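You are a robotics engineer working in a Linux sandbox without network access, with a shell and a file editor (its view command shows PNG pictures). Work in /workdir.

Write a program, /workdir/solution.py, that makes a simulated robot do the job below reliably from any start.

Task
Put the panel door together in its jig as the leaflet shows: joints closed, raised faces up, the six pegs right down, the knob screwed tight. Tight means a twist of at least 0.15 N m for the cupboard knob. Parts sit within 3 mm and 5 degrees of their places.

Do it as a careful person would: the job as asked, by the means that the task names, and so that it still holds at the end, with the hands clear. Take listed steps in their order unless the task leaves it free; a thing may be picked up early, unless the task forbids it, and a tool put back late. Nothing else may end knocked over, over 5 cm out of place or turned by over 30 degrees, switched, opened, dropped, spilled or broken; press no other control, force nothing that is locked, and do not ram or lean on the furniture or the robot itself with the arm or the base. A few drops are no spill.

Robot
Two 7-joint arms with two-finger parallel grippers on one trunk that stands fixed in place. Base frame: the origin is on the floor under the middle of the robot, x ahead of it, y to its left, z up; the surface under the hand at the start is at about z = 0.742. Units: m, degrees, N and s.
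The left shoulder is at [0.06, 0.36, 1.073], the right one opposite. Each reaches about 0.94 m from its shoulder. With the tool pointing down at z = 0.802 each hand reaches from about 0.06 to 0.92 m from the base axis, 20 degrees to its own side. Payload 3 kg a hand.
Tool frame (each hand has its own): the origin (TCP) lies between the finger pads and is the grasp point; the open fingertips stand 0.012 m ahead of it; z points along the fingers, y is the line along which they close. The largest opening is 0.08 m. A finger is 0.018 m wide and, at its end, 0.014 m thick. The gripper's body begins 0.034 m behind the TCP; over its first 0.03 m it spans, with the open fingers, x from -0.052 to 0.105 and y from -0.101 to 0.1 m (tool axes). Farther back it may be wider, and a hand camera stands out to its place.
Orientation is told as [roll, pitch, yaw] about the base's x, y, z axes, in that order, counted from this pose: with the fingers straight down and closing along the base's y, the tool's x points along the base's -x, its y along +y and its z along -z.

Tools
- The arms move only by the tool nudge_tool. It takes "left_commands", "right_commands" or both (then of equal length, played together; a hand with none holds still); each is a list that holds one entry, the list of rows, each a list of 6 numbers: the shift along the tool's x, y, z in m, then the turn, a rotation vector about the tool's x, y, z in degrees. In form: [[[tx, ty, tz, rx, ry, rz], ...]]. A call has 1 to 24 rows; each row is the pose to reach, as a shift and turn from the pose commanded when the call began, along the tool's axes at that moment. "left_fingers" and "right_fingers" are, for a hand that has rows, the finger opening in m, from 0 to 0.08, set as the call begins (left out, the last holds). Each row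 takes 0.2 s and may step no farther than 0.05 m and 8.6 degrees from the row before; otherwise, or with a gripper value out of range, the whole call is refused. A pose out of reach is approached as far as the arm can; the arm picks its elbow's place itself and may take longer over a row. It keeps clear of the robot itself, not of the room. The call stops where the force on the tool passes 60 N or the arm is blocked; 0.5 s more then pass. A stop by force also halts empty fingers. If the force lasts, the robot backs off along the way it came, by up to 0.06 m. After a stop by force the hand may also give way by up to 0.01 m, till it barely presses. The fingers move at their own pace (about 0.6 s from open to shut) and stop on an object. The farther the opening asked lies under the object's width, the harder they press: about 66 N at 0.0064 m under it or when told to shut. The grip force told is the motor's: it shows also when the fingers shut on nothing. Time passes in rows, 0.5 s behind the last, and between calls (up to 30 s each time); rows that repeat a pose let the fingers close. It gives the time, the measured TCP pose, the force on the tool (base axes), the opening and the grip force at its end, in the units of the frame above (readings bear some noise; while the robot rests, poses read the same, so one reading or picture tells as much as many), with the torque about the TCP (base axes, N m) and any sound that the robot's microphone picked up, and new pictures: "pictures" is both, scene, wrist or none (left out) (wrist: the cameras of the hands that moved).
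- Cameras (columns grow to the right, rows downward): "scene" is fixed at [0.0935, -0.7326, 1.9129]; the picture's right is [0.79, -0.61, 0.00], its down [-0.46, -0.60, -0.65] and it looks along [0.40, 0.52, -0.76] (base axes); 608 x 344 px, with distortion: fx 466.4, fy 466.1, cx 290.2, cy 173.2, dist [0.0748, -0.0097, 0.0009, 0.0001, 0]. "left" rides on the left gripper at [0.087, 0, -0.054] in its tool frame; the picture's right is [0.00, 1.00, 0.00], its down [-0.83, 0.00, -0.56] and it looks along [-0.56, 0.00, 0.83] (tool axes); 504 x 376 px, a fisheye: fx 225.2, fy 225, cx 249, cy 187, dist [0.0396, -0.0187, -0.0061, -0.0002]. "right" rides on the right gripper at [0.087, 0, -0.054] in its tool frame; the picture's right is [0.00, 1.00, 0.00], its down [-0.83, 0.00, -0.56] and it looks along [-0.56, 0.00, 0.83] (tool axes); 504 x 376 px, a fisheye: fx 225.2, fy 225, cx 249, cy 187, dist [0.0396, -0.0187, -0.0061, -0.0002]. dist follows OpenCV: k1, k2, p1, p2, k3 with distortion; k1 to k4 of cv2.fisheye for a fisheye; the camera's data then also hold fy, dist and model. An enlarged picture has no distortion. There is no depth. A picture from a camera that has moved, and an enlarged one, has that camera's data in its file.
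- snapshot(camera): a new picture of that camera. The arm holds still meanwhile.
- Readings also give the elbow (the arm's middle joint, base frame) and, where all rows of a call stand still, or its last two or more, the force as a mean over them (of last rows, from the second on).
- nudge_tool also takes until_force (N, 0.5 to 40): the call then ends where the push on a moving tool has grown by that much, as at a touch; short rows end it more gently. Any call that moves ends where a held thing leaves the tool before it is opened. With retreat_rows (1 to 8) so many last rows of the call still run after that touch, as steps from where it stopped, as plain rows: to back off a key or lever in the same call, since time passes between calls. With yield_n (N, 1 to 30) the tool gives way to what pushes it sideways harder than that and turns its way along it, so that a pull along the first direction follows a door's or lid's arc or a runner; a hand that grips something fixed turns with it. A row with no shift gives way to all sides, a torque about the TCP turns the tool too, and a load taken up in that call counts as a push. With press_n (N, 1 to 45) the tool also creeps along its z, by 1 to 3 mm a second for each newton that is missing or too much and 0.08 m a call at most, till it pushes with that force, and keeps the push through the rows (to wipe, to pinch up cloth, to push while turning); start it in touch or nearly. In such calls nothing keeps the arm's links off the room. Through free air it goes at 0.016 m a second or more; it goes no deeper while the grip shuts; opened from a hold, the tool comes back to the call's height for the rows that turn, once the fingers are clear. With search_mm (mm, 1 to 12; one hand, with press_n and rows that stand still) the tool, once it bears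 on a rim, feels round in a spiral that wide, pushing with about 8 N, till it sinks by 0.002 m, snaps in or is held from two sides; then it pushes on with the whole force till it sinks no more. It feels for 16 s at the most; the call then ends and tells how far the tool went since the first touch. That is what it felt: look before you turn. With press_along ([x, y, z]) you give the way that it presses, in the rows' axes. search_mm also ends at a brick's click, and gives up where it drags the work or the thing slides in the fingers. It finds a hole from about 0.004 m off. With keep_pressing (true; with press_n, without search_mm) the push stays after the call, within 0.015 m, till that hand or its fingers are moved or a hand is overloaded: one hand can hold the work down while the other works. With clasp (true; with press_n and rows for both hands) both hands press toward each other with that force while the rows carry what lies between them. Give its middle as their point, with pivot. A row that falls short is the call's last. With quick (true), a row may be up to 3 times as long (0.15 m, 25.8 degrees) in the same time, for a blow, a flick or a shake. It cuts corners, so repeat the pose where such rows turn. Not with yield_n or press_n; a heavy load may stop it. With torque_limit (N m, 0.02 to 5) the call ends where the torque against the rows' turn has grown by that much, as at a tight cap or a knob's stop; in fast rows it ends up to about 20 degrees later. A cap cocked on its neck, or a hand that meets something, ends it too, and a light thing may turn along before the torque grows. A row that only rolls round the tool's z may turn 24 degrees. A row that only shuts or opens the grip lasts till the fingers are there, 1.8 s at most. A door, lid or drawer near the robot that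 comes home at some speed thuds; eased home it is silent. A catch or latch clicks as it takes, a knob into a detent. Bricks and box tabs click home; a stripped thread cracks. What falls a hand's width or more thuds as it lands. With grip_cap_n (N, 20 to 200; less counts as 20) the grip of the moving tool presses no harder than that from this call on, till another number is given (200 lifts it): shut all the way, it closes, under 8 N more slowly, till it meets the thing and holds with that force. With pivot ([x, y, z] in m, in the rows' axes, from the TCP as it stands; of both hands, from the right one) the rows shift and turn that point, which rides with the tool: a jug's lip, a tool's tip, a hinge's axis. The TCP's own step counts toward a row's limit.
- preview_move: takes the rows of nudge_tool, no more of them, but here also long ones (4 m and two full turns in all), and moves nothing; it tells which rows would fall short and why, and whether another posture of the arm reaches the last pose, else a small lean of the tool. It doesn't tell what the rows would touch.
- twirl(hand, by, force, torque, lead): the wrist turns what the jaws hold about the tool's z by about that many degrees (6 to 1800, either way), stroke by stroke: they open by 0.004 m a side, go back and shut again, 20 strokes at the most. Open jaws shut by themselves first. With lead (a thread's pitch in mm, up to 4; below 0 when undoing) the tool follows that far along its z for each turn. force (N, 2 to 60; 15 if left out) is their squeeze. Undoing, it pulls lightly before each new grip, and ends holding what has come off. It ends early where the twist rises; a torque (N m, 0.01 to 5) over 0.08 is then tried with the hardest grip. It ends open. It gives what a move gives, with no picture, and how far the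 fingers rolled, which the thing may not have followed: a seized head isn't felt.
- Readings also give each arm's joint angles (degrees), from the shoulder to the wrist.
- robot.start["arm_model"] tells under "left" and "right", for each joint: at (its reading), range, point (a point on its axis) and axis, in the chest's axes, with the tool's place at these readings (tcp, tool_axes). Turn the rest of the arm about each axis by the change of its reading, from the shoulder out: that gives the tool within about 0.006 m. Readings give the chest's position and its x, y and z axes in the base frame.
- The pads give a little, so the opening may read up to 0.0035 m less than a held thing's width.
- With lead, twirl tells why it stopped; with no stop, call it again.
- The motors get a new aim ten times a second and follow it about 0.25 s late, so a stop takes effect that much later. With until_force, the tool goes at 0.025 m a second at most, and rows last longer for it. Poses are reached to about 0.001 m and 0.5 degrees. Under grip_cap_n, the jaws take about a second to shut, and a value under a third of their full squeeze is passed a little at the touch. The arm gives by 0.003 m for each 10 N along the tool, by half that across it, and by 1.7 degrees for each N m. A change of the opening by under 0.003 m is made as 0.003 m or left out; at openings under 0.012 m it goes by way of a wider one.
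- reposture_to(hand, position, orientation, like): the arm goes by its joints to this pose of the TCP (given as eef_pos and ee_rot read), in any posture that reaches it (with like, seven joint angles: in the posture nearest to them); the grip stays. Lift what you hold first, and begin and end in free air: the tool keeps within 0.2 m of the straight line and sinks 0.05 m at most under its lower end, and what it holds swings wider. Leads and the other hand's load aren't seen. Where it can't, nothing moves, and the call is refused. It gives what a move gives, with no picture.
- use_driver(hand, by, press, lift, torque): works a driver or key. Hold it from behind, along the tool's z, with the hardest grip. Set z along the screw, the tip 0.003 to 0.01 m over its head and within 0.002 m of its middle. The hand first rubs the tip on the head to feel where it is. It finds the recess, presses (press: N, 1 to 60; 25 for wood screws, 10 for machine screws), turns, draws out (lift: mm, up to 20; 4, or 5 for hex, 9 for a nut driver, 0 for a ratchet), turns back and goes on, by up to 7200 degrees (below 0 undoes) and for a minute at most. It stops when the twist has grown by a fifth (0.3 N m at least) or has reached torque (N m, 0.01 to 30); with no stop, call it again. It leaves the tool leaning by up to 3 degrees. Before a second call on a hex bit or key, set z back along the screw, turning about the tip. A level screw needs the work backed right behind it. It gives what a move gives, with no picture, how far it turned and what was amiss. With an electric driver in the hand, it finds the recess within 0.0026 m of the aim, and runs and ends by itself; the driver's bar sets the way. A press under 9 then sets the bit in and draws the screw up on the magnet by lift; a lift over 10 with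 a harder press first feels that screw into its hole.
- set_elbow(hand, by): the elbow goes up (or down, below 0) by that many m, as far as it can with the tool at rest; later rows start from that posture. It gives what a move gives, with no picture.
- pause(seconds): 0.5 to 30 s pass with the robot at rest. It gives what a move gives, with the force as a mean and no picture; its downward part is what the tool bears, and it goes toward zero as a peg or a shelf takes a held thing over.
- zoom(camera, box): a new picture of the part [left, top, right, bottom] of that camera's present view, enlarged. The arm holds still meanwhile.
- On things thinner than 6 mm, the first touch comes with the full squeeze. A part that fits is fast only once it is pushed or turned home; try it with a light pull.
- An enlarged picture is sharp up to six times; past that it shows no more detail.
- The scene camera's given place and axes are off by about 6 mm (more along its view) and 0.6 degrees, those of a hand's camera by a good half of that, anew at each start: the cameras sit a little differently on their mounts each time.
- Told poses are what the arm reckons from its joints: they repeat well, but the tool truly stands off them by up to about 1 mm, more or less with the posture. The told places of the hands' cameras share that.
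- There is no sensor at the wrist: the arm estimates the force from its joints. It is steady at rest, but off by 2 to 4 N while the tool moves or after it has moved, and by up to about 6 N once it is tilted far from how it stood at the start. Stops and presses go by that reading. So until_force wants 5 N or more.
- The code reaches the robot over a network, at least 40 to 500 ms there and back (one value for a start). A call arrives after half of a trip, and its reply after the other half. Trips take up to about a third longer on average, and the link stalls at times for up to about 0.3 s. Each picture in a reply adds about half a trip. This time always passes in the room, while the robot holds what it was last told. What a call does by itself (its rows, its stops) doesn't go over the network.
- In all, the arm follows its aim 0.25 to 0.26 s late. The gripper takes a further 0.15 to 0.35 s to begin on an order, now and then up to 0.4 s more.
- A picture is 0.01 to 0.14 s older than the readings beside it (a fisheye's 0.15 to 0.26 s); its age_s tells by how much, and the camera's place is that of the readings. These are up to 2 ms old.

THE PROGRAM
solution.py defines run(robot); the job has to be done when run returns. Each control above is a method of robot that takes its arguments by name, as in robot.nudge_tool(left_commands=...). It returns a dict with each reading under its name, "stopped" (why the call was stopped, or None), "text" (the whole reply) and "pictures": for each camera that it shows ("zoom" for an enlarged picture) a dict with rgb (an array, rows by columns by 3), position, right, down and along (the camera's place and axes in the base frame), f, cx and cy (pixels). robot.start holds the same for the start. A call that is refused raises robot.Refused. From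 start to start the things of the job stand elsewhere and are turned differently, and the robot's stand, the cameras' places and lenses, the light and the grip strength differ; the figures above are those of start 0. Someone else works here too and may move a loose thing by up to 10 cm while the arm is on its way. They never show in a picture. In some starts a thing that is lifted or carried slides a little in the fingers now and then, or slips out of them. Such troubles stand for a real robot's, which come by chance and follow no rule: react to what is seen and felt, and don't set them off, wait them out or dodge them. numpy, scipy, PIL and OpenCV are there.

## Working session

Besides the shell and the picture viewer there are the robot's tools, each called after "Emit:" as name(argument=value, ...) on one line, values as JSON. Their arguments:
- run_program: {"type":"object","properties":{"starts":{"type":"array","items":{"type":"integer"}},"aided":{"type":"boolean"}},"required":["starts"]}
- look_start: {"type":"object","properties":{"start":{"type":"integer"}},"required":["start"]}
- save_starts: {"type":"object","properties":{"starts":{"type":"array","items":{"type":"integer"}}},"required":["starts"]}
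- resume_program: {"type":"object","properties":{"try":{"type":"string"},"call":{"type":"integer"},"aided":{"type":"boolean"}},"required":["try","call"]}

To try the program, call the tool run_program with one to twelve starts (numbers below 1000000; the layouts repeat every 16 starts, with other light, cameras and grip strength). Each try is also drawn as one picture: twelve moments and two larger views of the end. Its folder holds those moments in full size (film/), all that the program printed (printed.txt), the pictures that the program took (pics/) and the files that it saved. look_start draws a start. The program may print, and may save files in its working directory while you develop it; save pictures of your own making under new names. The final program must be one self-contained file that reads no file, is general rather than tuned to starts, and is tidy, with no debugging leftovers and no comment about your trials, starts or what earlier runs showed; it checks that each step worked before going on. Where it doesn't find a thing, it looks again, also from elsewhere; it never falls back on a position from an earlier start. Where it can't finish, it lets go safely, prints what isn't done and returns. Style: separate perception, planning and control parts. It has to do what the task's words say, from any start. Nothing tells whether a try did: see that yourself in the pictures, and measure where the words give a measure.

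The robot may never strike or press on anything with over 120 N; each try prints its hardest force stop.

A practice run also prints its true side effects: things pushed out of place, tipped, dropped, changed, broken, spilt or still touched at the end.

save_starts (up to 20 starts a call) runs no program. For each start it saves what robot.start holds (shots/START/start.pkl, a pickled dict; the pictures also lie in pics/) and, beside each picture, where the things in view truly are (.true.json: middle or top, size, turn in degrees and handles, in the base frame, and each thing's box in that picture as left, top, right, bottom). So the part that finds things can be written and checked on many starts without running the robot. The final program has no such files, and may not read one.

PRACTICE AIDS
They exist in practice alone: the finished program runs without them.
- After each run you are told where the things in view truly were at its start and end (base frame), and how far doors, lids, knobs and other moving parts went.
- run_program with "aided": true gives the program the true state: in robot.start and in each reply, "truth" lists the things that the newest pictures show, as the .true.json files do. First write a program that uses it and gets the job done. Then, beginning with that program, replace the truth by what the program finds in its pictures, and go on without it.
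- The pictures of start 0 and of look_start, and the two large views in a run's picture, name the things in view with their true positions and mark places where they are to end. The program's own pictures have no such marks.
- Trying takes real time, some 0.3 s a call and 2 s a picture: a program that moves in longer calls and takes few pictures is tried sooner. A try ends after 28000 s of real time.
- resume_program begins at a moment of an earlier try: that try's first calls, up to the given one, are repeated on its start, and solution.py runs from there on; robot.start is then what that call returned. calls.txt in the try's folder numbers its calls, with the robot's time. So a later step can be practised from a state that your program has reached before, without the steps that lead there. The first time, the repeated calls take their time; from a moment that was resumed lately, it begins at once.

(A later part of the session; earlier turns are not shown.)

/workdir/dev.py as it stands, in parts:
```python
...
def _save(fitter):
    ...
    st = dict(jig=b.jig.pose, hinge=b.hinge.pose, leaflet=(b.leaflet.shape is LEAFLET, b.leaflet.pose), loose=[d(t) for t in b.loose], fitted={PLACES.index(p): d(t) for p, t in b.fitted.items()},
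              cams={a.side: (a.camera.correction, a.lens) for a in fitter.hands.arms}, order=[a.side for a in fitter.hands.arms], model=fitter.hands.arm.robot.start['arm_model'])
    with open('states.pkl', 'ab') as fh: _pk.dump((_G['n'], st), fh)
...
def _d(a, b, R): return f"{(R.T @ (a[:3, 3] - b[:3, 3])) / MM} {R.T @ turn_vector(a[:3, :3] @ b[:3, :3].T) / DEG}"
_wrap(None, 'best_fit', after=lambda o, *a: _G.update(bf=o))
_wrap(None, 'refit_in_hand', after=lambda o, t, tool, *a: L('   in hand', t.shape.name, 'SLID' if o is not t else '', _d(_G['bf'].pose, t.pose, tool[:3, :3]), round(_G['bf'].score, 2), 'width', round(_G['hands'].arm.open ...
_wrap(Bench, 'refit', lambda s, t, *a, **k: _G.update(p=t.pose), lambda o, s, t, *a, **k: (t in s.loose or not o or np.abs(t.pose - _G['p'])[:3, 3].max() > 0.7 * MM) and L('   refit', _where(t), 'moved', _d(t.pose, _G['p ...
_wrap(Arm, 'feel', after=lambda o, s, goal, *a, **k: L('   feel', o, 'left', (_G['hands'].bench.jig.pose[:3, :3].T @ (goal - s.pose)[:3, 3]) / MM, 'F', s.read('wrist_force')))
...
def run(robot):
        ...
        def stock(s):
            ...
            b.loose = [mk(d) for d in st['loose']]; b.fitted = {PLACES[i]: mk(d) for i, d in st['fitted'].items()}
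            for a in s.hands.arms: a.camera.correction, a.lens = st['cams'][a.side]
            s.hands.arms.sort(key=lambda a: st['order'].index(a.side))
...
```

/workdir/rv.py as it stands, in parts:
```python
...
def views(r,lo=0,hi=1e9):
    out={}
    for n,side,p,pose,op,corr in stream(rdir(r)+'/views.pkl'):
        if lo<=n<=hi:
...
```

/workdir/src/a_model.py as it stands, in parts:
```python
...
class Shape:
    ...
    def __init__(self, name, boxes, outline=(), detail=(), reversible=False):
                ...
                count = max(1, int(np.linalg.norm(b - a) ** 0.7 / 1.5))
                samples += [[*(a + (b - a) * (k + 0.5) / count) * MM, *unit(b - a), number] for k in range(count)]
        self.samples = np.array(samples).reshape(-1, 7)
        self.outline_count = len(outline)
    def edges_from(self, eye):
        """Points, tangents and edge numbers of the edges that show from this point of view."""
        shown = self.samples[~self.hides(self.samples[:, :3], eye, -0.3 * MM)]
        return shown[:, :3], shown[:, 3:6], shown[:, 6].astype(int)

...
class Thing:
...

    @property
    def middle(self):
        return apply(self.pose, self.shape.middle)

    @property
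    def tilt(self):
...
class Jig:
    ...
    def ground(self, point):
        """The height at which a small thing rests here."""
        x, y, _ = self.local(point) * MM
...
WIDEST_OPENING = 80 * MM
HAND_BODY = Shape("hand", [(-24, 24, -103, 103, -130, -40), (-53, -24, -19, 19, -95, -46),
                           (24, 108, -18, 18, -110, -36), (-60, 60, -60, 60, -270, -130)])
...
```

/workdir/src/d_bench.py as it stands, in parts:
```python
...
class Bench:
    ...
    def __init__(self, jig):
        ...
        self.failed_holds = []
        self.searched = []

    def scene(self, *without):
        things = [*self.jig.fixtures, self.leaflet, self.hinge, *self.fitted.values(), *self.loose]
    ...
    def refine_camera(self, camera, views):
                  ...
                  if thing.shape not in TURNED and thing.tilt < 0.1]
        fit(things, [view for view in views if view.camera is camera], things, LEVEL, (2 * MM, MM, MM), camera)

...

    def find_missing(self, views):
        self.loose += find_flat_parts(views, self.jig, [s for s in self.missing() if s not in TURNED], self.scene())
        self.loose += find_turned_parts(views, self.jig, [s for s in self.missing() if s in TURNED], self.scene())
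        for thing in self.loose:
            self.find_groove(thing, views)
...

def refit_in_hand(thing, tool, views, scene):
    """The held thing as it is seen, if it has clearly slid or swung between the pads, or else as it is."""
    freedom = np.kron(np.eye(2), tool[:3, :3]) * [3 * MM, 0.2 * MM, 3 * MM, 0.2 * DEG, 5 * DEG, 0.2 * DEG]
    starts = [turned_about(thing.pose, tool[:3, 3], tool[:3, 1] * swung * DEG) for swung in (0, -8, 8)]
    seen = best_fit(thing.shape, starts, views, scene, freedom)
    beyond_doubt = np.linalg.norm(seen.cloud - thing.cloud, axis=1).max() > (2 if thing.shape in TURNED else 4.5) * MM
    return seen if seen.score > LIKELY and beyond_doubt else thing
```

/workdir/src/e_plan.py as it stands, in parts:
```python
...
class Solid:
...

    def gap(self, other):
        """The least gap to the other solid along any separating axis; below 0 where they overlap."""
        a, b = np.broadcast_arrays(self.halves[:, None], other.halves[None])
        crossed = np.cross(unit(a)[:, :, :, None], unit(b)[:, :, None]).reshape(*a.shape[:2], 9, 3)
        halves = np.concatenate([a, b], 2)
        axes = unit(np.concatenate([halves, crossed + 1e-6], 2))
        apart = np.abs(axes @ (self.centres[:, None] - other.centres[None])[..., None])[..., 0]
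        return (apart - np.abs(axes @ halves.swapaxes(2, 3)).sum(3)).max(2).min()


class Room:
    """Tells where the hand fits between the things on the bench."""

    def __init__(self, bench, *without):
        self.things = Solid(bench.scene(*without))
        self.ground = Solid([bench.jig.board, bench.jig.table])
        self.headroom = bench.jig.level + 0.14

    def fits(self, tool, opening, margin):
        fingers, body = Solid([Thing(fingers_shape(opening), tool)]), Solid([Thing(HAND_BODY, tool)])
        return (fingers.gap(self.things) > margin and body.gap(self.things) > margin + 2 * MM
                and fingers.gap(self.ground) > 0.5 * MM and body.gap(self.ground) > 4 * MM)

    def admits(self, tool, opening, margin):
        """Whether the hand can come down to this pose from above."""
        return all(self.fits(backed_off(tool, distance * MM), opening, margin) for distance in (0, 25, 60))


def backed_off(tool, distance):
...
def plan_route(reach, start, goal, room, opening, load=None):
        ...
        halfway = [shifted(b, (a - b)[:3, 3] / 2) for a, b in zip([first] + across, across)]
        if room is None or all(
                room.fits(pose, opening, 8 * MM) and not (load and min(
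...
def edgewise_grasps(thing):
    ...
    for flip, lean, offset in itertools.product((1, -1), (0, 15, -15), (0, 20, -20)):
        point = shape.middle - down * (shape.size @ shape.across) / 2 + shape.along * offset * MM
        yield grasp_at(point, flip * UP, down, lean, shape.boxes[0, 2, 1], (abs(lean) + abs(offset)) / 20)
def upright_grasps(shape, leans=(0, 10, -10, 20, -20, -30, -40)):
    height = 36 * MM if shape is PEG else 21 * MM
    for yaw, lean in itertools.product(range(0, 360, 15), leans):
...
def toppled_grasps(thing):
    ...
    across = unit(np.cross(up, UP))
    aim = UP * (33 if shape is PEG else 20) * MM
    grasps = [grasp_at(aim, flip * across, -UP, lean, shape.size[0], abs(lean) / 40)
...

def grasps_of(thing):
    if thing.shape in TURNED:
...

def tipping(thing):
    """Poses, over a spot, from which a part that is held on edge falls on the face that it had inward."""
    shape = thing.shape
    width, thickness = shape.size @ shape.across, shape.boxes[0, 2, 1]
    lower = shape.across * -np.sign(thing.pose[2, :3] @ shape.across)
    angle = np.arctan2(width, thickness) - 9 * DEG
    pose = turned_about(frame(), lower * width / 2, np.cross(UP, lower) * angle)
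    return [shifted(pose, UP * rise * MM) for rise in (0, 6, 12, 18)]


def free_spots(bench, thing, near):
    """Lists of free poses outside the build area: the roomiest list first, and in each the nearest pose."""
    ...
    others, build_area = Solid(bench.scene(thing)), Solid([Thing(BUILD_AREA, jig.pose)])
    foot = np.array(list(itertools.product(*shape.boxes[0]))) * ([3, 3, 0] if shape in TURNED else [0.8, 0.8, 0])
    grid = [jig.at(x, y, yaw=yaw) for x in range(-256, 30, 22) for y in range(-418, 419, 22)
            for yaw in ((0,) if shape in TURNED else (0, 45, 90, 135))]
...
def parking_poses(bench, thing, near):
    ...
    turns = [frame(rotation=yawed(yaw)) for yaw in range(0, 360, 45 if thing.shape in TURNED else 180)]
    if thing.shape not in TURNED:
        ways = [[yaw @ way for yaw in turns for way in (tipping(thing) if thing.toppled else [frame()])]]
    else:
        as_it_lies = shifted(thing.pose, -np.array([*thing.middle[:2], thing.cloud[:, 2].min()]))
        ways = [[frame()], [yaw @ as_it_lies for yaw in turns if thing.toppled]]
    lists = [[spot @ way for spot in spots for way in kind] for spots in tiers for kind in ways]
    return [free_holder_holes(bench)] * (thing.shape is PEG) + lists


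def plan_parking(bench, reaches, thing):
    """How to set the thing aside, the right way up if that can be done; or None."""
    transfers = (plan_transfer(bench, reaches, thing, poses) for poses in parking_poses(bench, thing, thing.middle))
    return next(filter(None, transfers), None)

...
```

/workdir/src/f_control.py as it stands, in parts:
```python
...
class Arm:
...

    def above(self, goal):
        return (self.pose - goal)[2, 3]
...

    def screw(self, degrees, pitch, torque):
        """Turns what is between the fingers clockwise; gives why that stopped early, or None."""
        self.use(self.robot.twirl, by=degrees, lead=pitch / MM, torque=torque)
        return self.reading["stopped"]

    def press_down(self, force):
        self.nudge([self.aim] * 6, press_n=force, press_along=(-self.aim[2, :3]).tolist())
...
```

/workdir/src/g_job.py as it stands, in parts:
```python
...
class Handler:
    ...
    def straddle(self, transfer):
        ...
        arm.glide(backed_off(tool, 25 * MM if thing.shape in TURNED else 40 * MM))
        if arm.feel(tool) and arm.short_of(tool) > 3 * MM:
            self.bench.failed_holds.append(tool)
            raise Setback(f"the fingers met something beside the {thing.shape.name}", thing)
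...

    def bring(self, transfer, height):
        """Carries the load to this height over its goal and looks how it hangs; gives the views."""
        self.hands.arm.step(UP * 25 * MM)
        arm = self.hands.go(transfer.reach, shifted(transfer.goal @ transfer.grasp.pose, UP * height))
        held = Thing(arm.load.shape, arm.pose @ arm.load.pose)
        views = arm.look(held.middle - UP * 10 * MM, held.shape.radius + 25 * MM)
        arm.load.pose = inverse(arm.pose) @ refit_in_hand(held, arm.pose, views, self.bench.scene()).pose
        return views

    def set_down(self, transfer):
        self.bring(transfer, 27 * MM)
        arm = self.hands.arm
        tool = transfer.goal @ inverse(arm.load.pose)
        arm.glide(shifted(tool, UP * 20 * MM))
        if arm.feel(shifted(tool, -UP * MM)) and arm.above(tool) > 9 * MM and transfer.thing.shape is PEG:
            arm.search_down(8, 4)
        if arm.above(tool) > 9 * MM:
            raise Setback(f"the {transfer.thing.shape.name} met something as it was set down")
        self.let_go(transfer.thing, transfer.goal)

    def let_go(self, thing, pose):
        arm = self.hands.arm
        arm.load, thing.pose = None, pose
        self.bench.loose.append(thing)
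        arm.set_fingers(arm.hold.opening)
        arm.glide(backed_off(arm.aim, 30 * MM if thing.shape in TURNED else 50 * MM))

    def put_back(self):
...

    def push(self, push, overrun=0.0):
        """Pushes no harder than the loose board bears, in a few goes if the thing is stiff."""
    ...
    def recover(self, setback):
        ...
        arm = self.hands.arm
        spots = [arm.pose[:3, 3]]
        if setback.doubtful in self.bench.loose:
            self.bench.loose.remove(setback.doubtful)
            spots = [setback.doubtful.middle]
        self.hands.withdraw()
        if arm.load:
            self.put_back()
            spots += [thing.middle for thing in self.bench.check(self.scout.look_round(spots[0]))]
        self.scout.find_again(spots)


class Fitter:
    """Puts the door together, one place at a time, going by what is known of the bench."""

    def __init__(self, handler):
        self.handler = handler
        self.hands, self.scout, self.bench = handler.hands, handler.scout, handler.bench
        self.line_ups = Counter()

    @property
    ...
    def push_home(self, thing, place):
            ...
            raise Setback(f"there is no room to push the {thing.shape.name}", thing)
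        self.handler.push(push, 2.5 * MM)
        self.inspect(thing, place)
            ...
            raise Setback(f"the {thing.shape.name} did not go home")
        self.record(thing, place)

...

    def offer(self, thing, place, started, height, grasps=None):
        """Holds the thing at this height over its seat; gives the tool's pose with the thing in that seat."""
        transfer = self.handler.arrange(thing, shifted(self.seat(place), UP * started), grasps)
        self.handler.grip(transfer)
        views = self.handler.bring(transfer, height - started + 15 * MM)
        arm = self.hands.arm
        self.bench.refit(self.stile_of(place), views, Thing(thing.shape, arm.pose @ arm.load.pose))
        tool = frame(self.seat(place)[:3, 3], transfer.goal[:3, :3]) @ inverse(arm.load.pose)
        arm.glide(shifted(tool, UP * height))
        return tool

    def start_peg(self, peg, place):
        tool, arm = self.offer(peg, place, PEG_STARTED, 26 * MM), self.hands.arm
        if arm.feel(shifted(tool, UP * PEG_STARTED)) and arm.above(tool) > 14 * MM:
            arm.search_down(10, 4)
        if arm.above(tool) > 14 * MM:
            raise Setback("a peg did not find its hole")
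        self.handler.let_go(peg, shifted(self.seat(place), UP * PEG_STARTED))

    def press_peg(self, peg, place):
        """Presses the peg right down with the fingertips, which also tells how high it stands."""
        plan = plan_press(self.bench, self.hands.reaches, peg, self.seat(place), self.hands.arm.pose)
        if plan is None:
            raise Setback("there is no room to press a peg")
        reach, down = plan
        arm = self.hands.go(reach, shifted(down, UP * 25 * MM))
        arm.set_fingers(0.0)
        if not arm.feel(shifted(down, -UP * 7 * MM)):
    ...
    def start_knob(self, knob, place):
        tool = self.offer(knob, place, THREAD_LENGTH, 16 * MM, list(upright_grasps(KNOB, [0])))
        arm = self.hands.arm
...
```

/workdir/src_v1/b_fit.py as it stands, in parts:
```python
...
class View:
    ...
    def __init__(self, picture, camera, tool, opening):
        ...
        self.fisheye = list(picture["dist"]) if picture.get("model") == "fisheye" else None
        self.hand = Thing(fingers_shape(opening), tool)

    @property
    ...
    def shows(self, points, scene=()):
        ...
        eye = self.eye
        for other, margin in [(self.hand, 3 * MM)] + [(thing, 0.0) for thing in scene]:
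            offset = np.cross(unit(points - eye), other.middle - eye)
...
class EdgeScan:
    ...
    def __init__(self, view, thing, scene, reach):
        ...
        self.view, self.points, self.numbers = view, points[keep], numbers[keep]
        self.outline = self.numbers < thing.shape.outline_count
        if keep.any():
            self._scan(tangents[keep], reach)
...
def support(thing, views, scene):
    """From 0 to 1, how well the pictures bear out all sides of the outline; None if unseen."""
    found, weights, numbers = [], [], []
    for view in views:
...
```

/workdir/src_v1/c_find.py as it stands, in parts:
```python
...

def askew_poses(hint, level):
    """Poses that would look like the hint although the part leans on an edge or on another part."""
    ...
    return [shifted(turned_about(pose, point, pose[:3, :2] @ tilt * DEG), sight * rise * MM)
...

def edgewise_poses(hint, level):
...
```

```bash
cd /workdir && cp -r src src_v2 && python - <<'E'
exec(open('ed.py').read())
# holes seen edge-on
sub(A,'''samples += [[*(a + (b - a) * (k + 0.5) / count) * MM, *unit(b - a), number] for k in range(count)]
        self.samples = np.array(samples).reshape(-1, 7)''','''samples += [[*(a + (b - a) * (k + 0.5) / count) * MM, *unit(b - a), number, len(edge) > 2]
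                            for k in range(count)]
        self.samples = np.array(samples).reshape(-1, 8)''')
sub(A,'''        shown = self.samples[~self.hides(self.samples[:, :3], eye, -0.3 * MM)]
''','''        points, of_hole = self.samples[:, :3], self.samples[:, 7] > 0
        grazed = of_hole & (unit(eye - points)[:, 2] < 0.25)
        shown = self.samples[~grazed & ~self.hides(points, eye, -0.3 * MM)]
''')
sub(B,'''        self.hand = Thing(fingers_shape(opening), tool)
''','''        self.hand = [Thing(fingers_shape(opening), tool), Thing(PALM, tool)]
''')
sub(B,'''[(self.hand, 3 * MM)] + [''','''[(part, 3 * MM) for part in self.hand] + [''')
sub(A,'''HAND_BODY = Shape(''','''PALM = Shape("palm", [(-24, 24, -103, 103, -130, -37)])
HAND_BODY = Shape(''')
sub(B,'''        self.outline = self.numbers < thing.shape.outline_count
''','''        self.outline = (self.numbers < thing.shape.outline_count) | thing.toppled
        self.sides = {number for number in set(self.numbers[self.outline]) if keep[numbers == number].mean() > 0.3}
''')
between(B,'    found, weights, numbers = [], [], []','\n\n\n','''    found, weights, numbers, sides = [], [], [], set()
    for view in views:
        scan = EdgeScan(view, thing, scene, 2 * MM)
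        if scan.sides:
            offset, strength = scan.match(np.zeros(len(scan.points)), 0.5 * MM)
            found.append((saturated(strength) * np.exp(-(offset / (0.4 * MM + 2 * scan.noise)) ** 4))[scan.outline])
            weights.append(scan.noise[scan.outline] ** -2)
            numbers.append(scan.numbers[scan.outline])
            sides |= scan.sides
    if sum(map(len, found)) < 10:
        return None
    found, weights, numbers = map(np.concatenate, (found, weights, numbers))
    scores = sorted(np.average(found[numbers == side], weights=weights[numbers == side]) for side in sides)
    return float(np.average(found, weights=weights) + np.mean(scores[:max(1, len(scores) // 3)])) / 2''')
E
tail -c 300 src/b_fit.py; cat > t32.py <<'E'
exec(open('rv.py').read())
import re
for f in sorted(glob.glob(f'runs/{sys.argv[1]}*/log.txt')):
    r=f.split('/')[1]; L=open(f).read().split('\n'); want={}
    for i,l in enumerate(L):
        m=re.match(r'\[(\d+) .*in hand (\w+ ?\w*)',l)
        if m and sys.argv[2] in l:
            pl=eval([x for x in L[:i] if 'plan' in x][-1].split('plan')[1]); want[int(m[1])]=(m[2].replace('SLID','').strip(),pl)
    prev=None
    for n,side,p,pose,op,corr in stream(f.replace('log.txt','views.pkl')):
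        if n in want or n+1 in want:
            p['rgb']=cv2.imdecode(p['rgb'],1)[...,::-1]; c=Camera(); c.correction=corr; v=View(p,c,pose,op)
            if n in want:
                name,pl=want[n]; sh=SH[name]; b=bench_at(r,n); V=[prev,v]
                if sh in TURNED: cands=[frame(pose[:3,3]-UP*pl[1][2]*MM)]
                else:
                    if abs(pl[1][2]-10)<.1: continue
                    cands=[]
                    for fl in (0,180):
                        R=yawed(heading(pose[:3,1])-heading(sh.across)+fl); cands.append(frame(pose[:3,3]-R@np.array(pl[1])*MM,R))
                sc=[x for x in b.scene() if x not in b.loose]
                K=np.kron(np.eye(2),pose[:3,:3]); out=[]
                t0=max([(best_fit(sh,[c],V,sc,K*[.3*MM,.2*MM,.3*MM,.1*DEG,.1*DEG,.1*DEG]).score,k) for k,c in enumerate(cands)]); P=cands[t0[1]]
                for sw in (0.1,5):
                    t=Thing(sh,P); fit([t],V,sc,K*[3*MM,.2*MM,3*MM,.1*DEG,sw*DEG,.1*DEG],np.array([6,3,2,1])*MM)
                    out.append(f"{(pose[:3,:3].T@(t.pose-P)[:3,3]/MM).round(1)} {(pose[:3,:3].T@turn_vector(t.pose[:3,:3]@P[:3,:3].T)/DEG).round(1)[1:]} {support(t,V,sc):.2f}")
                print(r[9:],n,name,pl[3],f'{t0[0]:.2f}',' | '.join(out))
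            prev=v
E
python t32.py 016 'hand peg' | sed 's/  */ /g'; python t32.py 016 'hand knob' | sed 's/  */ /g'
```

```text
eturn None
    found, weights, numbers = map(np.concatenate, (found, weights, numbers))
    scores = sorted(np.average(found[numbers == side], weights=weights[numbers == side]) for side in sides)
    return float(np.average(found, weights=weights) + np.mean(scores[:max(1, len(scores) // 3)])) / 2


0 406 peg 10 0.98 [-1.8 -0. 0.7] [-0. 0.] 0.98 | [-1. -0. -0.4] [-3.3 0. ] 0.98
0 425 peg 0 0.97 [-0.8 0.5 -0.1] [-0. 0.] 0.97 | [ 0.1 0.5 -1.2] [-1.9 -0. ] 0.97
0 443 peg 0 0.98 [-1.1 -0.1 0.1] [-0. 0.] 0.98 | [-0.8 -0.1 -0.3] [-0.6 0. ] 0.98
0 463 peg 0 0.90 [ 4.4 0.1 -5.4] [0. 0.] 0.96 | [ 2.6 0.1 -3. ] [5.5 0. ] 0.96
0 483 peg 0 0.99 [-1.8 0.4 0.9] [-0. -0.] 0.99 | [-0.6 0.4 -0.6] [-2.6 -0. ] 0.99
0 501 peg 0 0.99 [-0.8 -0.1 1.3] [-0. 0.] 0.99 | [ 0.4 -0.1 -0.1] [-2.4 0. ] 0.99
33 478 peg 20 0.97 [-1.8 -0. 1.6] [-0. -0.] 0.98 | [-1.6 -0. 0.9] [-5.5 -0. ] 0.98
33 496 peg 10 0.97 [-1.6 0.2 1.2] [-0. 0.] 0.97 | [-0.9 0.2 0.1] [-3.1 0. ] 0.97
33 514 peg 0 0.96 [-4.6 0.3 3. ] [-0. -0.] 0.98 | [-3.3 0.3 1.4] [-2.5 -0. ] 0.98
33 532 peg 0 0.95 [-3.4 0.3 1.6] [-0. -0.] 0.98 | [-2.1 0.3 -0. ] [-2.6 -0. ] 0.98
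33 550 peg 0 0.98 [-1.5 0.4 2.2] [-0. -0.] 0.98 | [-0.2 0.4 0.6] [-2.3 -0. ] 0.98
33 568 peg 0 0.98 [-2.7 0. 0.3] [-0. -0.] 0.98 | [-1.8 0. -0.8] [-1.9 -0. ] 0.98
37 532 peg 20 0.86 [-0.6 -0.2 0.4] [-0. -0.] 0.86 | [-0.6 -0.2 0.1] [-4.9 -0. ] 0.87
37 647 peg 0 0.98 [-2.5 0.6 0.8] [-0. -0.] 0.98 | [-1.9 0.6 -0. ] [-1.5 -0. ] 0.98
37 665 peg 0 0.98 [-2.1 0.2 -0.2] [-0. 0.] 0.97 | [-1.7 0.2 -0.7] [-0.9 -0. ] 0.97
37 781 peg 0 0.99 [-1.2 0.1 -0. ] [-0. -0.] 0.99 | [-0.4 0.1 -0.9] [-1.8 -0. ] 0.99
39 92 peg 0 0.97 [-0.6 -0.4 0.5] [-0. 0.] 0.97 | [ 0.6 -0.4 -1. ] [-2.5 0. ] 0.98
0 379 knob stile 0 0.97 [ 0.3 0.3 -0.5] [-0. 0.2] 0.96 | [ 0.4 0.3 -0.5] [-0.1 0.2] 0.96
0 520 knob 0 0.66 [ 4.7 0.1 -4.2] [-0.2 0. ] 0.52 | [ 4.1 0.1 -4.4] [-3.1 0. ] 0.73
33 451 knob stile 0 0.93 [0.2 0.2 0.3] [ 0.1 -0. ] 0.93 | [0.2 0.2 0.4] [ 0.3 -0.1] 0.93
33 587 knob 0 0.89 [-0.3 0.5 0.3] [ 0.1 -0. ] 0.89 | [-0.1 0.5 0.3] [ 0.7 -0. ] 0.89
37 181 knob 0 0.96 [ 0.2 0.1 -0.5] [0. 0.] 0.96 | [ 0.3 0.1 -0.5] [0.2 0. ] 0.96
37 430 knob stile 0 0.97 [-0.6 0.3 -0.9] [-0. 0.] 0.97 | [-0.6 0.3 -0.9] [-0. 0.] 0.97
37 447 knob stile 0 0.96 [ 0.1 0.3 -0.8] [-0.1 -0.1] 0.96 | [ 0.3 0.3 -0.9] [-0.1 -0.1] 0.96
37 464 knob stile 0 0.96 [ 0.3 0.3 -0.8] [-0.2 0.1] 0.96 | [ 1. 0.4 -1. ] [-0.4 0. ] 0.96
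37 506 knob stile 0 0.88 [ 0.5 -0.1 0.3] [-0.1 -0.1] 0.89 | [ 0.4 -0.1 0.2] [-0.2 -0.1] 0.89
39 142 knob stile 0 0.65 [ 6.5 -1.4 -5. ] [-0. -0.1] 0.58 | [ 6.5 -1.4 -5.1] [-0.1 -0.1] 0.58
39 423 knob stile 0 0.94 [ 0.3 -0.2 1.1] [0.1 0. ] 0.94 | [ 0.1 -0.2 1.2] [ 0.1 -0. ] 0.93
39 569 knob 0 0.83 [-1.5 -0.4 0.4] [-0. -0.] 0.95 | [-1.6 -0.4 0.4] [-0.2 -0. ] 0.95
43 183 knob 0 0.91 [ 0.3 0.3 -0.1] [-0. 0.] 0.91 | [ 0.2 0.3 -0.1] [-0.2 -0. ] 0.91
45 634 knob stile 0 0.93 [-0.5 0.3 -0.3] [0.1 0.1] 0.94 | [-0.5 0.3 -0.3] [0.1 0.1] 0.94Traceback (most recent call last):
  File "/workdir/t32.py", line 26, in <module>
    out.append(f"{(pose[:3,:3].T@(t.pose-P)[:3,3]/MM).round(1)} {(pose[:3,:3].T@turn_vector(t.pose[:3,:3]@P[:3,:3].T)/DEG).round(1)[1:]} {support(t,V,sc):.2f}")
                                                                                                                                         ^^^^^^^^^^^^^^^^^^^^^
TypeError: unsupported format string passed to NoneType.__format__
```

```bash
cd /workdir && cat > t30.py <<'E'
exec(open('rv.py').read())
ims=[]
for r,n in (('016_start0',463),('016_start45',754),('016_start33',514)):
    V=views(r,n,n); v=V[n]; t=Thing(PEG,frame(v.hand[0].pose[:3,3]-UP*36*MM))
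    v.rgb=255*(v.rgb/255)**.55
    ims.append(draw(v,[t],[])[60:400,60:440])
sheet(ims,3)
E
python t30.py; grep -B8 -A3 "^\[463" runs/016_start0/log.txt | grep -E "feel|plan" | cut -c1-120
```

```text
[450 782s]    feel True left [-0.6  0.4 -7.7] F [ 0.  -0.7  0.8]
[452 785s]    plan ('left', [0.0, 0.0, 36.0], 'lean', 0, 'open', 24, 'goal', [-131.8, -129.7, 8.0])
[458 796s]    feel False left [-0.3  0.3 -0.1] F [-0.3 -0.3  0.7]
[465 806s]    feel True left [  0.6  -0.4 -15.1] F [-0.8 -2.2  3.1]
```

View /workdir/pics/m1.png

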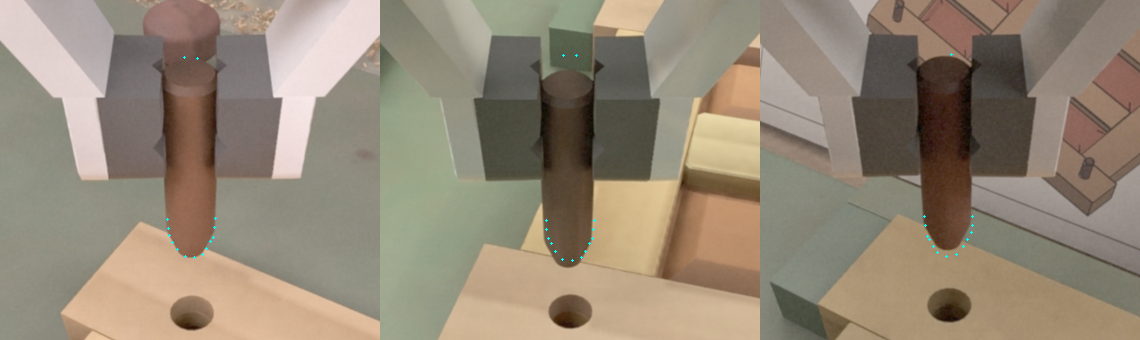

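```bash
cd /workdir && python - <<'E'
exec(open('ed.py').read())
sub(B,"Thing(fingers_shape(opening), tool), Thing(PALM","Thing(fingers_shape(opening + 4 * MM), tool), Thing(PALM")
between(D,'def refit_in_hand',None,'''def refit_in_hand(thing, tool, views, scene):
    """The held thing as it is seen, having slid or swung between the pads no more than the views demand."""
    axes = np.kron(np.eye(2), tool[:3, :3])
    slid, swung = (best_fit(thing.shape, [thing.pose], views, scene, axes * np.r_[np.array(slide) * MM, np.array(spin) * DEG])
                   for slide, spin in (((0.2, 0.2, 0.3), (0, 0, 0)), ((2, 0.2, 2), (0, 5, 0))))
    seen = swung if swung.score > slid.score + 0.15 else slid
    return seen if seen.score > SURE else thing


''')
# lanes
sub(D,"        self.searched = []\n","        self.searched = []\n        self.line_ups = Counter()\n")
sub(D,'''    def find_missing(self, views):
''','''    def find_in_lanes(self, views):
        """Looks for missing parts where they were being slid in, since the door partly hides them there."""
        for place in self.open_places():
            if self.line_ups[place] and place.shape in self.missing():
                poses = [self.jig.at(x, place.y, yaw=place.yaw) for x in range(place.x, place.start, -9)]
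                thing = best_fit(place.shape, poses, views, self.scene(), FLAT)
                if thing.score > SURE and not overlaps(thing, self.loose):
                    thing.sides_known = True
                    self.loose.append(thing)

    def find_missing(self, views):
        self.find_in_lanes(views)
''')
sub(D,'''        self.loose += find_turned_parts(views, self.jig, [s for s in self.missing() if s in TURNED], self.scene())
''','''        for perched in (False, True):
            self.loose += find_turned_parts(views, self.jig, [s for s in self.missing() if s in TURNED], self.scene(), perched)
''')
sub(D,"things, LEVEL, (2 * MM, MM, MM), camera)","things, LEVEL, np.array([4, 3, 2, 1, 1]) * MM, camera)")
# perched pegs
sub(C,'def brown_map(view, level, scene):','def brown_map(view, level, known):')
between(C,'    for thing in scene:\n        if len(thing.shape.samples)','    telling = cv2.erode','''    for thing in known:
        pixels = view.project(thing.cloud)
        pixels = pixels[view.contains(pixels, -60)]
        if len(pixels):
            cv2.fillConvexPoly(telling, cv2.convexHull(np.rint(pixels).astype(np.int32)), 0)
''')
sub(C,'''def brown_spots(maps, jig):
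    """Small brown places on which the views agree, from the highest down."""
    given = []
    for height, floor in ((31, 0.5), (19, 0.5), (6, 0.4), (-6, 0.4)):
''','''def brown_spots(maps, jig, heights):
    """Small brown places, at these heights over the board, on which the views agree."""
    given = []
    for height in heights:
''')
sub(C,"peaks(score, floor, 25)","peaks(score, 0.5 if height > 10 else 0.4, 25)")
between(C,'def find_turned_parts','    def claim(fits','''def surface_under(point, jig, scene):
    """The height of the highest face on which something can lie at this point."""
    column = np.array([*point[:2], jig.level]) + UP * np.arange(-12, 41)[:, None] * MM
    solid = np.any([thing.distance(column) < 0.5 * MM for thing in [jig.board, *scene] if thing.shape not in TURNED], 0)
    return column[solid, 2].max(initial=column[0, 2])


def find_turned_parts(views, jig, wanted, scene, perched):
    """Looks for the wanted pegs and the knob, standing or lying, either beside the flat parts or perched on them."""
    wanted, found, doubtful = list(wanted), [], []
    known = [thing for thing in scene if thing.shape in TURNED or len(thing.shape.samples) and not perched]

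''')
between(C,'    maps = {view: brown_map','        for shape in dict.fromkeys(wanted):','''    maps = {view: brown_map(view, jig.level, known) for view in views if view.fisheye and wanted}
    for spot in brown_spots(maps, jig, (25, 42) if perched else (31, 19, 6, -6)):
        surface = frame([*spot[:2], surface_under(spot, jig, scene if perched else jig.fixtures)])
        if any(thing.distance(spot[None])[0] < 8 * MM for thing in found) or spot[2] > surface[2, 3] + 45 * MM:
            continue
        near = {view: maps[view] for view in best_views(maps, spot, 4)}
''')
sub(C,'''            upright = [shifted(foot,''','''            foot = frame([*spot[:2], jig.ground(spot)]) if shape is PEG else surface
            upright = [shifted(foot,''')
sub(C,"lying = [foot @ frame(","lying = [surface @ frame(")
sub(C,'''                    thing = best_fit(shape, [poses[i] for i in np.argsort(matches)[-count:]], views, scene, FLAT)
''','''                    starts = [poses[index] for index in np.argsort(matches)[-count:]]
                    thing = best_fit(shape, starts, views, scene, LEVEL if perched else FLAT)
''')
sub(C,'''    claim(doubtful, LIKELY)
''','''    claim(doubtful, SURE if perched else LIKELY)
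''')
sub(A,'"""The height at which a small thing rests here."""','"""The height at which a peg stands here: in the holder, on the board or on the table."""')
# on-edge parts
between(C,'def edgewise_poses','def overlaps','''def edgewise_poses(hint, jig):
    """A part that has tipped off the board has its upper face outward."""
    _, shape, point, yaw, view = hint
    sight = (view.eye - point) / (view.eye - point)[2]
    poses = [shifted(frame([*point[:2], jig.level], yawed(yaw + flip)) @ on_edge(shape, side), (sight * (rise + 6) - UP * 6) * MM)
             for flip in (0, 180) for side in (-1, 1) for rise in (-12, 0)]
    return [pose for pose in poses if shape in STILES or pose[:3, 2] @ (point - jig.board.middle) > 0]


''')
sub(C,'def askew_poses(hint, level):','def askew_poses(hint, jig):')
sub(C,'for pose in flat_poses(hint, level) for rise in (-12, -3','for pose in flat_poses(hint, jig.level) for rise in (-12, -3')
sub(C,'poses_of(hint, jig.level)','poses_of(hint, jig)')
sub(C,'claim(lying, flat_poses, FLAT','claim(lying, lambda hint, jig: flat_poses(hint, jig.level), FLAT')
sub(C,'edgewise_poses, FREE, (SURE + LIKELY) / 2, 8)','edgewise_poses, FREE * [1, 1, 1, 0.1, 0.1, 1], (SURE + LIKELY) / 2, 8)')
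# room with floors
sub(E,'''    def gap(self, other):
        """The least gap to the other solid along any separating axis; below 0 where they overlap."""
''','''    def gap(self, other):
        return self.gaps(other).min()

    def gaps(self, other):
        """For each box, the gap to the other solid along the best separating axis; below 0 where they overlap."""
''')
sub(E,".sum(3)).max(2).min()",".sum(3)).max(2).min(1)")
between(E,'class Room:','    def admits','''class Room:
    """Tells where the hand fits between the things on the bench, apart from those that it works on.

    The fingertips may come close to the floor, which is all that lies lower than these.
    """

    def __init__(self, bench, *without):
        self.solid = Solid([bench.jig.board, bench.jig.table, *bench.scene(*without)])
        tops = self.solid.centres[:, 2] + np.abs(self.solid.halves[..., 2]).sum(1)
        self.floor = tops < max([bench.jig.level] + [thing.middle[2] for thing in without[:1]]) + MM
        self.headroom = bench.jig.level + 0.14

    def fits(self, tool, opening, margin):
        fingers, body = Solid([Thing(fingers_shape(opening), tool)]), Solid([Thing(HAND_BODY, tool)])
        return ((self.solid.gaps(fingers) > np.where(self.floor, 0.5 * MM, margin)).all()
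                and self.solid.gap(body) > margin + 2 * MM)

''')
between(E,'        if room is None or all(','            break','''        poses = across + halfway
        if room is None or all(room.fits(pose, opening, 8 * MM) for pose in poses) and not (
                load and room.solid.gap(Solid([Thing(load.shape, pose @ load.pose) for pose in poses])) < 10 * MM):
''')
sub(E,"height = 36 * MM if shape is PEG else 21 * MM","height = 34 * MM if shape is PEG else 21 * MM")
between(E,'    aim = UP * (33 if','def grasps_of','''    heights = (33, 27, 20, 13) if shape is PEG else (20,)
    grasps = [grasp_at(UP * height * MM, flip * across, -UP, lean, shape.size[0], abs(lean) / 40 + (heights[0] - height) / 6)
              for height in heights for flip in (1, -1) for lean in range(-100, 101, 5 if height > 20 or shape is KNOB else 10)]
    if shape is PEG:
        grasps += [grasp_at(shape.middle + across * offset * MM, flip * UP, -up, 0, shape.height, 5 + abs(offset) / 5)
                   for flip in (1, -1) for offset in (0, 3, -3, 6, -6)]
    for grasp in grasps:
        tool = thing.pose @ grasp.pose
        for clearance in (1, 3.5, 6) if grasp.width == PEG.height else (1,) if tool[2, 2] < -0.5 else ():
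            too_low = fingertip_drop(tool[:3, :3]) + clearance * MM - (tool[2, 3] - thing.cloud[:, 2].min())
            yield Grasp(grasp.pose @ frame([0, 0, min(too_low / tool[2, 2], 0)]), grasp.width, grasp.cost + clearance)


''')
sub(E,"point = shape.middle - down * (shape.size @ shape.across) / 2 + shape.along * offset * MM","point = shape.middle - down * (shape.size @ shape.across / 2 + 2 * MM) + shape.along * offset * MM")
between(E,'def tipping','def free_spots','''def tipping(thing):
    """The pose, over a spot, from which a part that is held on edge falls on its lower face."""
    shape = thing.shape
    width, thickness = shape.size @ shape.across, shape.boxes[0, 2, 1]
    lower = shape.across * -np.sign(thing.pose[2, :3] @ shape.across)
    return turned_about(frame(), lower * width / 2, np.cross(UP, lower) * (np.arctan2(width, thickness) - 6 * DEG))


''')
sub(E,"* ([3, 3, 0] if shape in TURNED else [0.8, 0.8, 0])\n","* (\n        [3, 3, 0] if shape in TURNED else shape.along + 3 * shape.across if thing.toppled else [0.8, 0.8, 0])\n")
between(E,'    if thing.shape not in TURNED:\n        ways','\n\n\ndef plan_parking','''    if thing.shape not in TURNED:
        ways = [shifted(tipping(thing), UP * rise * MM) for rise in (0, 6, 12, 18)] if thing.toppled else [frame()]
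        return [[spot @ yaw @ way for spot in spots for yaw in turns] for way in ways for spots in tiers]
    as_it_lies = shifted(thing.pose, -np.array([*thing.middle[:2], thing.cloud[:, 2].min()]))
    kinds = [[frame()], [yaw @ as_it_lies for yaw in turns if thing.toppled]]
    lists = [[spot @ way for spot in spots for way in ways] for spots in tiers for ways in kinds]
    return [free_holder_holes(bench)] * (thing.shape is PEG) + lists''')
# control
between(F,'    def screw','    def press_down','''    def screw(self, degrees, pitch, torque):
        """Turns what is between the fingers clockwise; tells whether the twist rose to that torque."""
        self.use(self.robot.twirl, by=degrees, lead=pitch / MM, torque=torque)
        return "torque asked" in (self.reading["stopped"] or "")

''')
# job
between(G,'    def bring(','    def let_go','''    def bring(self, transfer, height):
        """Carries the load to this height over its goal; gives the tool's pose at the goal."""
        tool = transfer.goal @ transfer.grasp.pose
        self.hands.arm.step(UP * 25 * MM)
        self.hands.go(transfer.reach, shifted(tool, UP * height))
        return tool

    def look_at_load(self):
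        """Measures how a peg or knob hangs in the fingers; gives the views."""
        arm = self.hands.arm
        views = arm.look(arm.held.middle - UP * 10 * MM, arm.load.shape.radius + 25 * MM)
        arm.load.pose = inverse(arm.pose) @ refit_in_hand(arm.held, arm.pose, views, self.bench.scene()).pose
        return views

    def set_down(self, transfer):
        tool, arm = self.bring(transfer, 27 * MM), self.hands.arm
        if transfer.thing.shape in TURNED and transfer.goal[2, 2] > 0.9:
            self.look_at_load()
            tool = transfer.goal @ inverse(arm.load.pose)
            arm.glide(shifted(tool, UP * 20 * MM))
        if arm.feel(shifted(tool, -UP * MM)) and arm.above(tool) > 9 * MM and transfer.thing.shape is PEG:
            arm.search_down(8, 4)
        if arm.above(tool) > 9 * MM:
            raise Setback(f"the {transfer.thing.shape.name} met something as it was set down")
        self.let_go(transfer.thing, transfer.goal)

''')
sub(F,'''    def above(self, goal):''','''    @property
    def held(self):
        return Thing(self.load.shape, self.pose @ self.load.pose)

    def above(self, goal):''')
between(G,'    def let_go','    def push(','''    def release(self):
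        arm = self.hands.arm
        clearance, arm.load = 30 * MM if arm.hold.width < 10 * MM else 50 * MM, None
        arm.set_fingers(arm.hold.opening)
        arm.glide(backed_off(arm.aim, clearance))

    def let_go(self, thing, pose):
        thing.pose = pose
        self.bench.loose.append(thing)
        self.release()

    def put_back(self):
        """Returns what the hand holds to where it was taken from, where it has to be looked for anew."""
        arm = self.hands.arm
        self.hands.travel(arm, shifted(arm.hold.tool, UP * 35 * MM))
        if arm.feel(arm.hold.tool) and arm.above(arm.hold.tool) > 9 * MM and arm.load.shape is PEG:
            arm.search_down(8, 6)
        self.release()

''')
between(G,'        spots = [arm.pose[:3, 3]]','\n\n\nclass Fitter','''        spots = [arm.pose[:3, 3]]
        if setback.doubtful in self.bench.loose:
            self.bench.loose.remove(setback.doubtful)
            spots = [setback.doubtful.middle]
        self.hands.withdraw()
        if arm.load:
            self.put_back()
            spots.append(arm.hold.tool[:3, 3])
        self.scout.find_again(spots)''')
sub(G,'''        if arm.feel(tool) and arm.short_of(tool) > 3 * MM:
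''','''        to_the_floor = 3 * MM if thing.shape is PEG and thing.toppled else 0.0
        if arm.feel(shifted(tool, -UP * to_the_floor)) and arm.above(tool) > 3 * MM:
''')
sub(G,"        self.line_ups = Counter()\n","        self.pushes = Counter()\n")
s=open('src/'+G).read().replace('self.line_ups','self.bench.line_ups'); open('src/'+G,'w').write(s)
between(G,'        self.handler.push(push, 2.5 * MM)','        self.record','''        floating = thing.shape in PANELS + MUNTINS
        self.handler.push(push, min(0.5 + self.pushes[place], 2.5) * MM if floating else 2.5 * MM)
        self.pushes[place] += 1
        self.inspect(thing, place)
        along, across, yaw = self.offset(thing, place)
        widest_gap = -along + abs(yaw) * DEG * thing.shape.size[1] / MM / 2
        if widest_gap > 1.6 or max(along, abs(across)) > 8 or abs(yaw) > 2.9:
            raise Setback(f"the {thing.shape.name} did not go home")
''')
between(G,'    def offer(','    def press_peg','''    def offer(self, thing, place, started, height, grasps=None):
        """Takes the thing and looks at it over its seat; gives its pose in that seat."""
        transfer = self.handler.arrange(thing, shifted(self.seat(place), UP * started), grasps)
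        self.handler.grip(transfer)
        self.handler.bring(transfer, height - started)
        self.bench.refit(self.stile_of(place), self.handler.look_at_load(), self.hands.arm.held)
        return frame(self.seat(place)[:3, 3], transfer.goal[:3, :3])

    def start_peg(self, peg, place):
        """The camera tells the direction of the peg's tip; a touch beside the hole also tells its distance."""
        seated, arm = self.offer(peg, place, PEG_STARTED, 36 * MM), self.hands.arm
        for _ in range(3):
            tool = seated @ inverse(arm.load.pose)
            arm.glide(shifted(tool, UP * 29 * MM))
            arm.feel(shifted(tool, UP * PEG_STARTED))
            touched = arm.above(tool)
            if touched > 13 * MM:
                arm.search_down(10, 4)
            if arm.above(tool) < max(13 * MM, touched - 8 * MM):
                return self.handler.let_go(peg, shifted(self.seat(place), UP * PEG_STARTED))
            sight = arm.load.pose[:3, 3] - arm.lens
            lower = np.clip(touched - HINGE_STILE.height, -6 * MM, 6 * MM)
            arm.load.pose = shifted(arm.load.pose, -sight * lower / (arm.pose[2, :3] @ sight))
            arm.step(UP * 9 * MM)
        raise Setback("a peg did not find its hole")

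''')
between(G,'        tool = self.offer(knob','        arm.feel(tool)','''        seated, arm = self.offer(knob, place, THREAD_LENGTH, 31 * MM, list(upright_grasps(KNOB, [0]))), self.hands.arm
        tool = seated @ inverse(arm.load.pose)
        arm.glide(shifted(tool, UP * 18 * MM))
''')
between(DEV,"_wrap(None, 'best_fit'","_wrap(Bench, 'refit',","""_wrap(None, 'refit_in_hand', after=lambda o, t, tool, *a: L('   in hand', t.shape.name, _d(o.pose, t.pose, tool[:3, :3]), round(o.score, 2), 'width', round(_G['hands'].arm.opening / MM, 1)))
""")
sub(DEV,"order=[a.side","line_ups={PLACES.index(p): n for p, n in b.line_ups.items()}, order=[a.side")
sub(DEV,"            for a in s.hands.arms: a.camera","            b.line_ups.update({PLACES[i]: n for i, n in st.get('line_ups', {}).items()})\n            for a in s.hands.arms: a.camera")
E
grep -n "room.things\|room.ground" src/*.py sim*.py; cat > t30.py <<'E'
exec(open('rv.py').read())
def show(b,old): 
    for t in b.loose:
        if t not in old: print('   ',t.shape.name,b.jig.local(t.pose[:3,3]).round(1),'tilt',round(t.tilt),'up',t.pose[:3,2],round(t.score,2))
for r,lo,hi,drop in (('016_start37',550,562,[]),('016_start37',682,695,[]),('016_start37',695,735,[]),('016_start45',45,83,'rail'),('016_start45',133,144,'rail'),('016_start45',149,160,'rail'),('016_start45',216,227,'rail'),('016_start43',308,320,'panel'),('016_start44',495,507,'panel'),('016_start47',518,530,'panel')):
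    V=list(views(r,lo,hi).values()); b=bench_at(r,max(lo,83)); t0=time.time()
    if '37' in r: b.loose=[t for t in b.loose if t.shape is not PEG or np.linalg.norm(b.jig.local(t.middle)[:2]-((11,261) if lo<600 else (-66,372)))>9]
    if drop=='rail': b.loose=[t for t in b.loose if not t.toppled]
    if drop=='panel':
        b.loose=[t for t in b.loose if not(t.shape is LONG_PANEL and abs(b.jig.local(t.middle)[1]+57)<9)]
        for p in b.open_places(): b.line_ups[p]=1
    old=list(b.loose); print(r,lo,[s.name for s in b.missing()]); b.find_missing(V); show(b,old); print('    t',round(time.time()-t0))
E
python t30.py
```

```text
016_start37 550 ['peg']
    peg [  -0.1 -108.7   17. ] tilt 90 up [-1.    0.02  0.  ] 0.62
    t 10
016_start37 682 ['peg', 'peg']
    peg [-131.7 -100.8   25.5] tilt 90 up [ 0.02 -1.    0.  ] 0.86
    peg [  -1.5 -108.2   18.7] tilt 90 up [-1.    0.02  0.  ] 0.65
    t 7
016_start37 695 ['peg', 'peg']
    peg [-131.7 -100.8   25.5] tilt 90 up [ 0.02 -1.    0.  ] 0.84
    peg [16.2 70.5 24.9] tilt 90 up [ 0.01 -1.    0.  ] 0.82
    t 20
016_start45 45 ['end rail']
    end rail [ 18.5 456.2   7.2] tilt 86 up [-0.01  1.    0.07] 0.59
    t 18
016_start45 133 ['end rail']
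    end rail [ 17.4 454.6   5.1] tilt 90 up [-0.01  1.    0.  ] 0.56
    t 11
016_start45 149 ['end rail']
    t 16
016_start45 216 ['end rail']
    end rail [-249.8  375.3   17.2] tilt 85 up [-1.    0.04  0.08] 0.61
    t 13
016_start43 308 ['long panel']
    long panel [-21.5 -55.5   0. ] tilt 0 up [0. 0. 1.] 0.93
    t 1
016_start44 495 ['long panel']
    long panel [-92.  -55.4   0. ] tilt 0 up [0. 0. 1.] 0.89
    t 0
016_start47 518 ['long panel']
    long panel [-93.  -56.3   0. ] tilt 0 up [0. 0. 1.] 0.92
    t 0
```

```bash
cd /workdir && cat > t30.py <<'E'
exec(open('rv.py').read())
r='016_start45'; ims=[]
for lo,hi,n in((149,160,198),(216,227,243)):
    V=list(views(r,lo,hi).values()); b=bench_at(r,n); t=[x for x in b.loose if x.toppled][0]; sc=b.scene(t)
    P=[turned_about(t.pose,t.middle,t.pose[:3,k]*np.pi) for k in range(3)]+[t.pose]
    for p in P:
        x=best_fit(END_RAIL,[p],V,sc,FREE); print(b.jig.local(x.middle),x.pose[:3,2],'groove up' if x.pose[2,1]<0 else '',round(x.score,2))
        if x.pose[2,1]<0: y=x
    vs=best_views(V,y.middle)
    ims+=[draw(v,[y],sc) for v in vs if not v.fisheye][:3]
    H=distinct(h for v in V if v.fisheye for h in outline_hints(v,b.jig.level+30*MM,[END_RAIL],True))
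    print([(round(float(h[0]),2),b.jig.local(h[2]).round().tolist(),int(h[3])) for h in H if np.linalg.norm(h[2]-t.middle)<.05])
sheet(ims,3)
E
python t30.py
```

```text
[ 16.72 462.26   6.25] [-0.01  0.99 -0.13] groove up 0.51
[ 16.68 462.26   6.31] [-0.01  0.99 -0.13]  0.45
[ 16.51 464.54   6.01] [ 0.01 -1.   -0.  ] groove up 0.58
[ 16.51 464.55   5.98] [ 0.01 -1.   -0.  ]  0.55
[(0.73, [14.0, 443.0, 30.0], 0), (0.69, [17.0, 455.0, 30.0], 0), (0.67, [16.0, 467.0, 30.0], 0), (0.66, [41.0, 464.0, 30.0], 0), (0.63, [8.0, 458.0, 30.0], 3), (0.62, [-4.0, 462.0, 30.0], 0), (0.62, [-4.0, 472.0, 30.0], 0), (0.62, [23.0, 444.0, 30.0], 177), (0.6, [-13.0, 458.0, 30.0], 0), (0.6, [-9.0, 446.0, 30.0], 177), (0.6, [34.0, 454.0, 30.0], 0), (0.58, [7.0, 467.0, 30.0], 177), (0.56, [25.0, 464.0, 30.0], 3), (0.52, [38.0, 473.0, 30.0], 9), (0.46, [2.0, 498.0, 30.0], 90), (0.45, [16.0, 486.0, 30.0], 84), (0.45, [21.0, 461.0, 30.0], 165), (0.45, [16.0, 449.0, 30.0], 162)]
[-259.87  375.2    18.05] [-0.99  0.04  0.09] groove up 0.6
[-259.87  375.28   18.21] [-0.99  0.05  0.09]  0.57
[-259.71  375.08   17.97] [ 1.   -0.04 -0.08] groove up 0.62
[-259.69  375.13   18.02] [ 1.   -0.04 -0.08]  0.57
[(0.86, [-263.0, 374.0, 30.0], 90), (0.66, [-262.0, 362.0, 30.0], 90), (0.65, [-254.0, 370.0, 30.0], 84), (0.63, [-272.0, 377.0, 30.0], 78), (0.57, [-304.0, 357.0, 30.0], 84), (0.56, [-258.0, 397.0, 30.0], 90), (0.53, [-258.0, 384.0, 30.0], 93), (0.51, [-262.0, 352.0, 30.0], 81), (0.5, [-272.0, 397.0, 30.0], 102), (0.5, [-264.0, 383.0, 30.0], 75), (0.49, [-280.0, 395.0, 30.0], 96), (0.47, [-268.0, 393.0, 30.0], 75), (0.45, [-294.0, 393.0, 30.0], 102)]
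```

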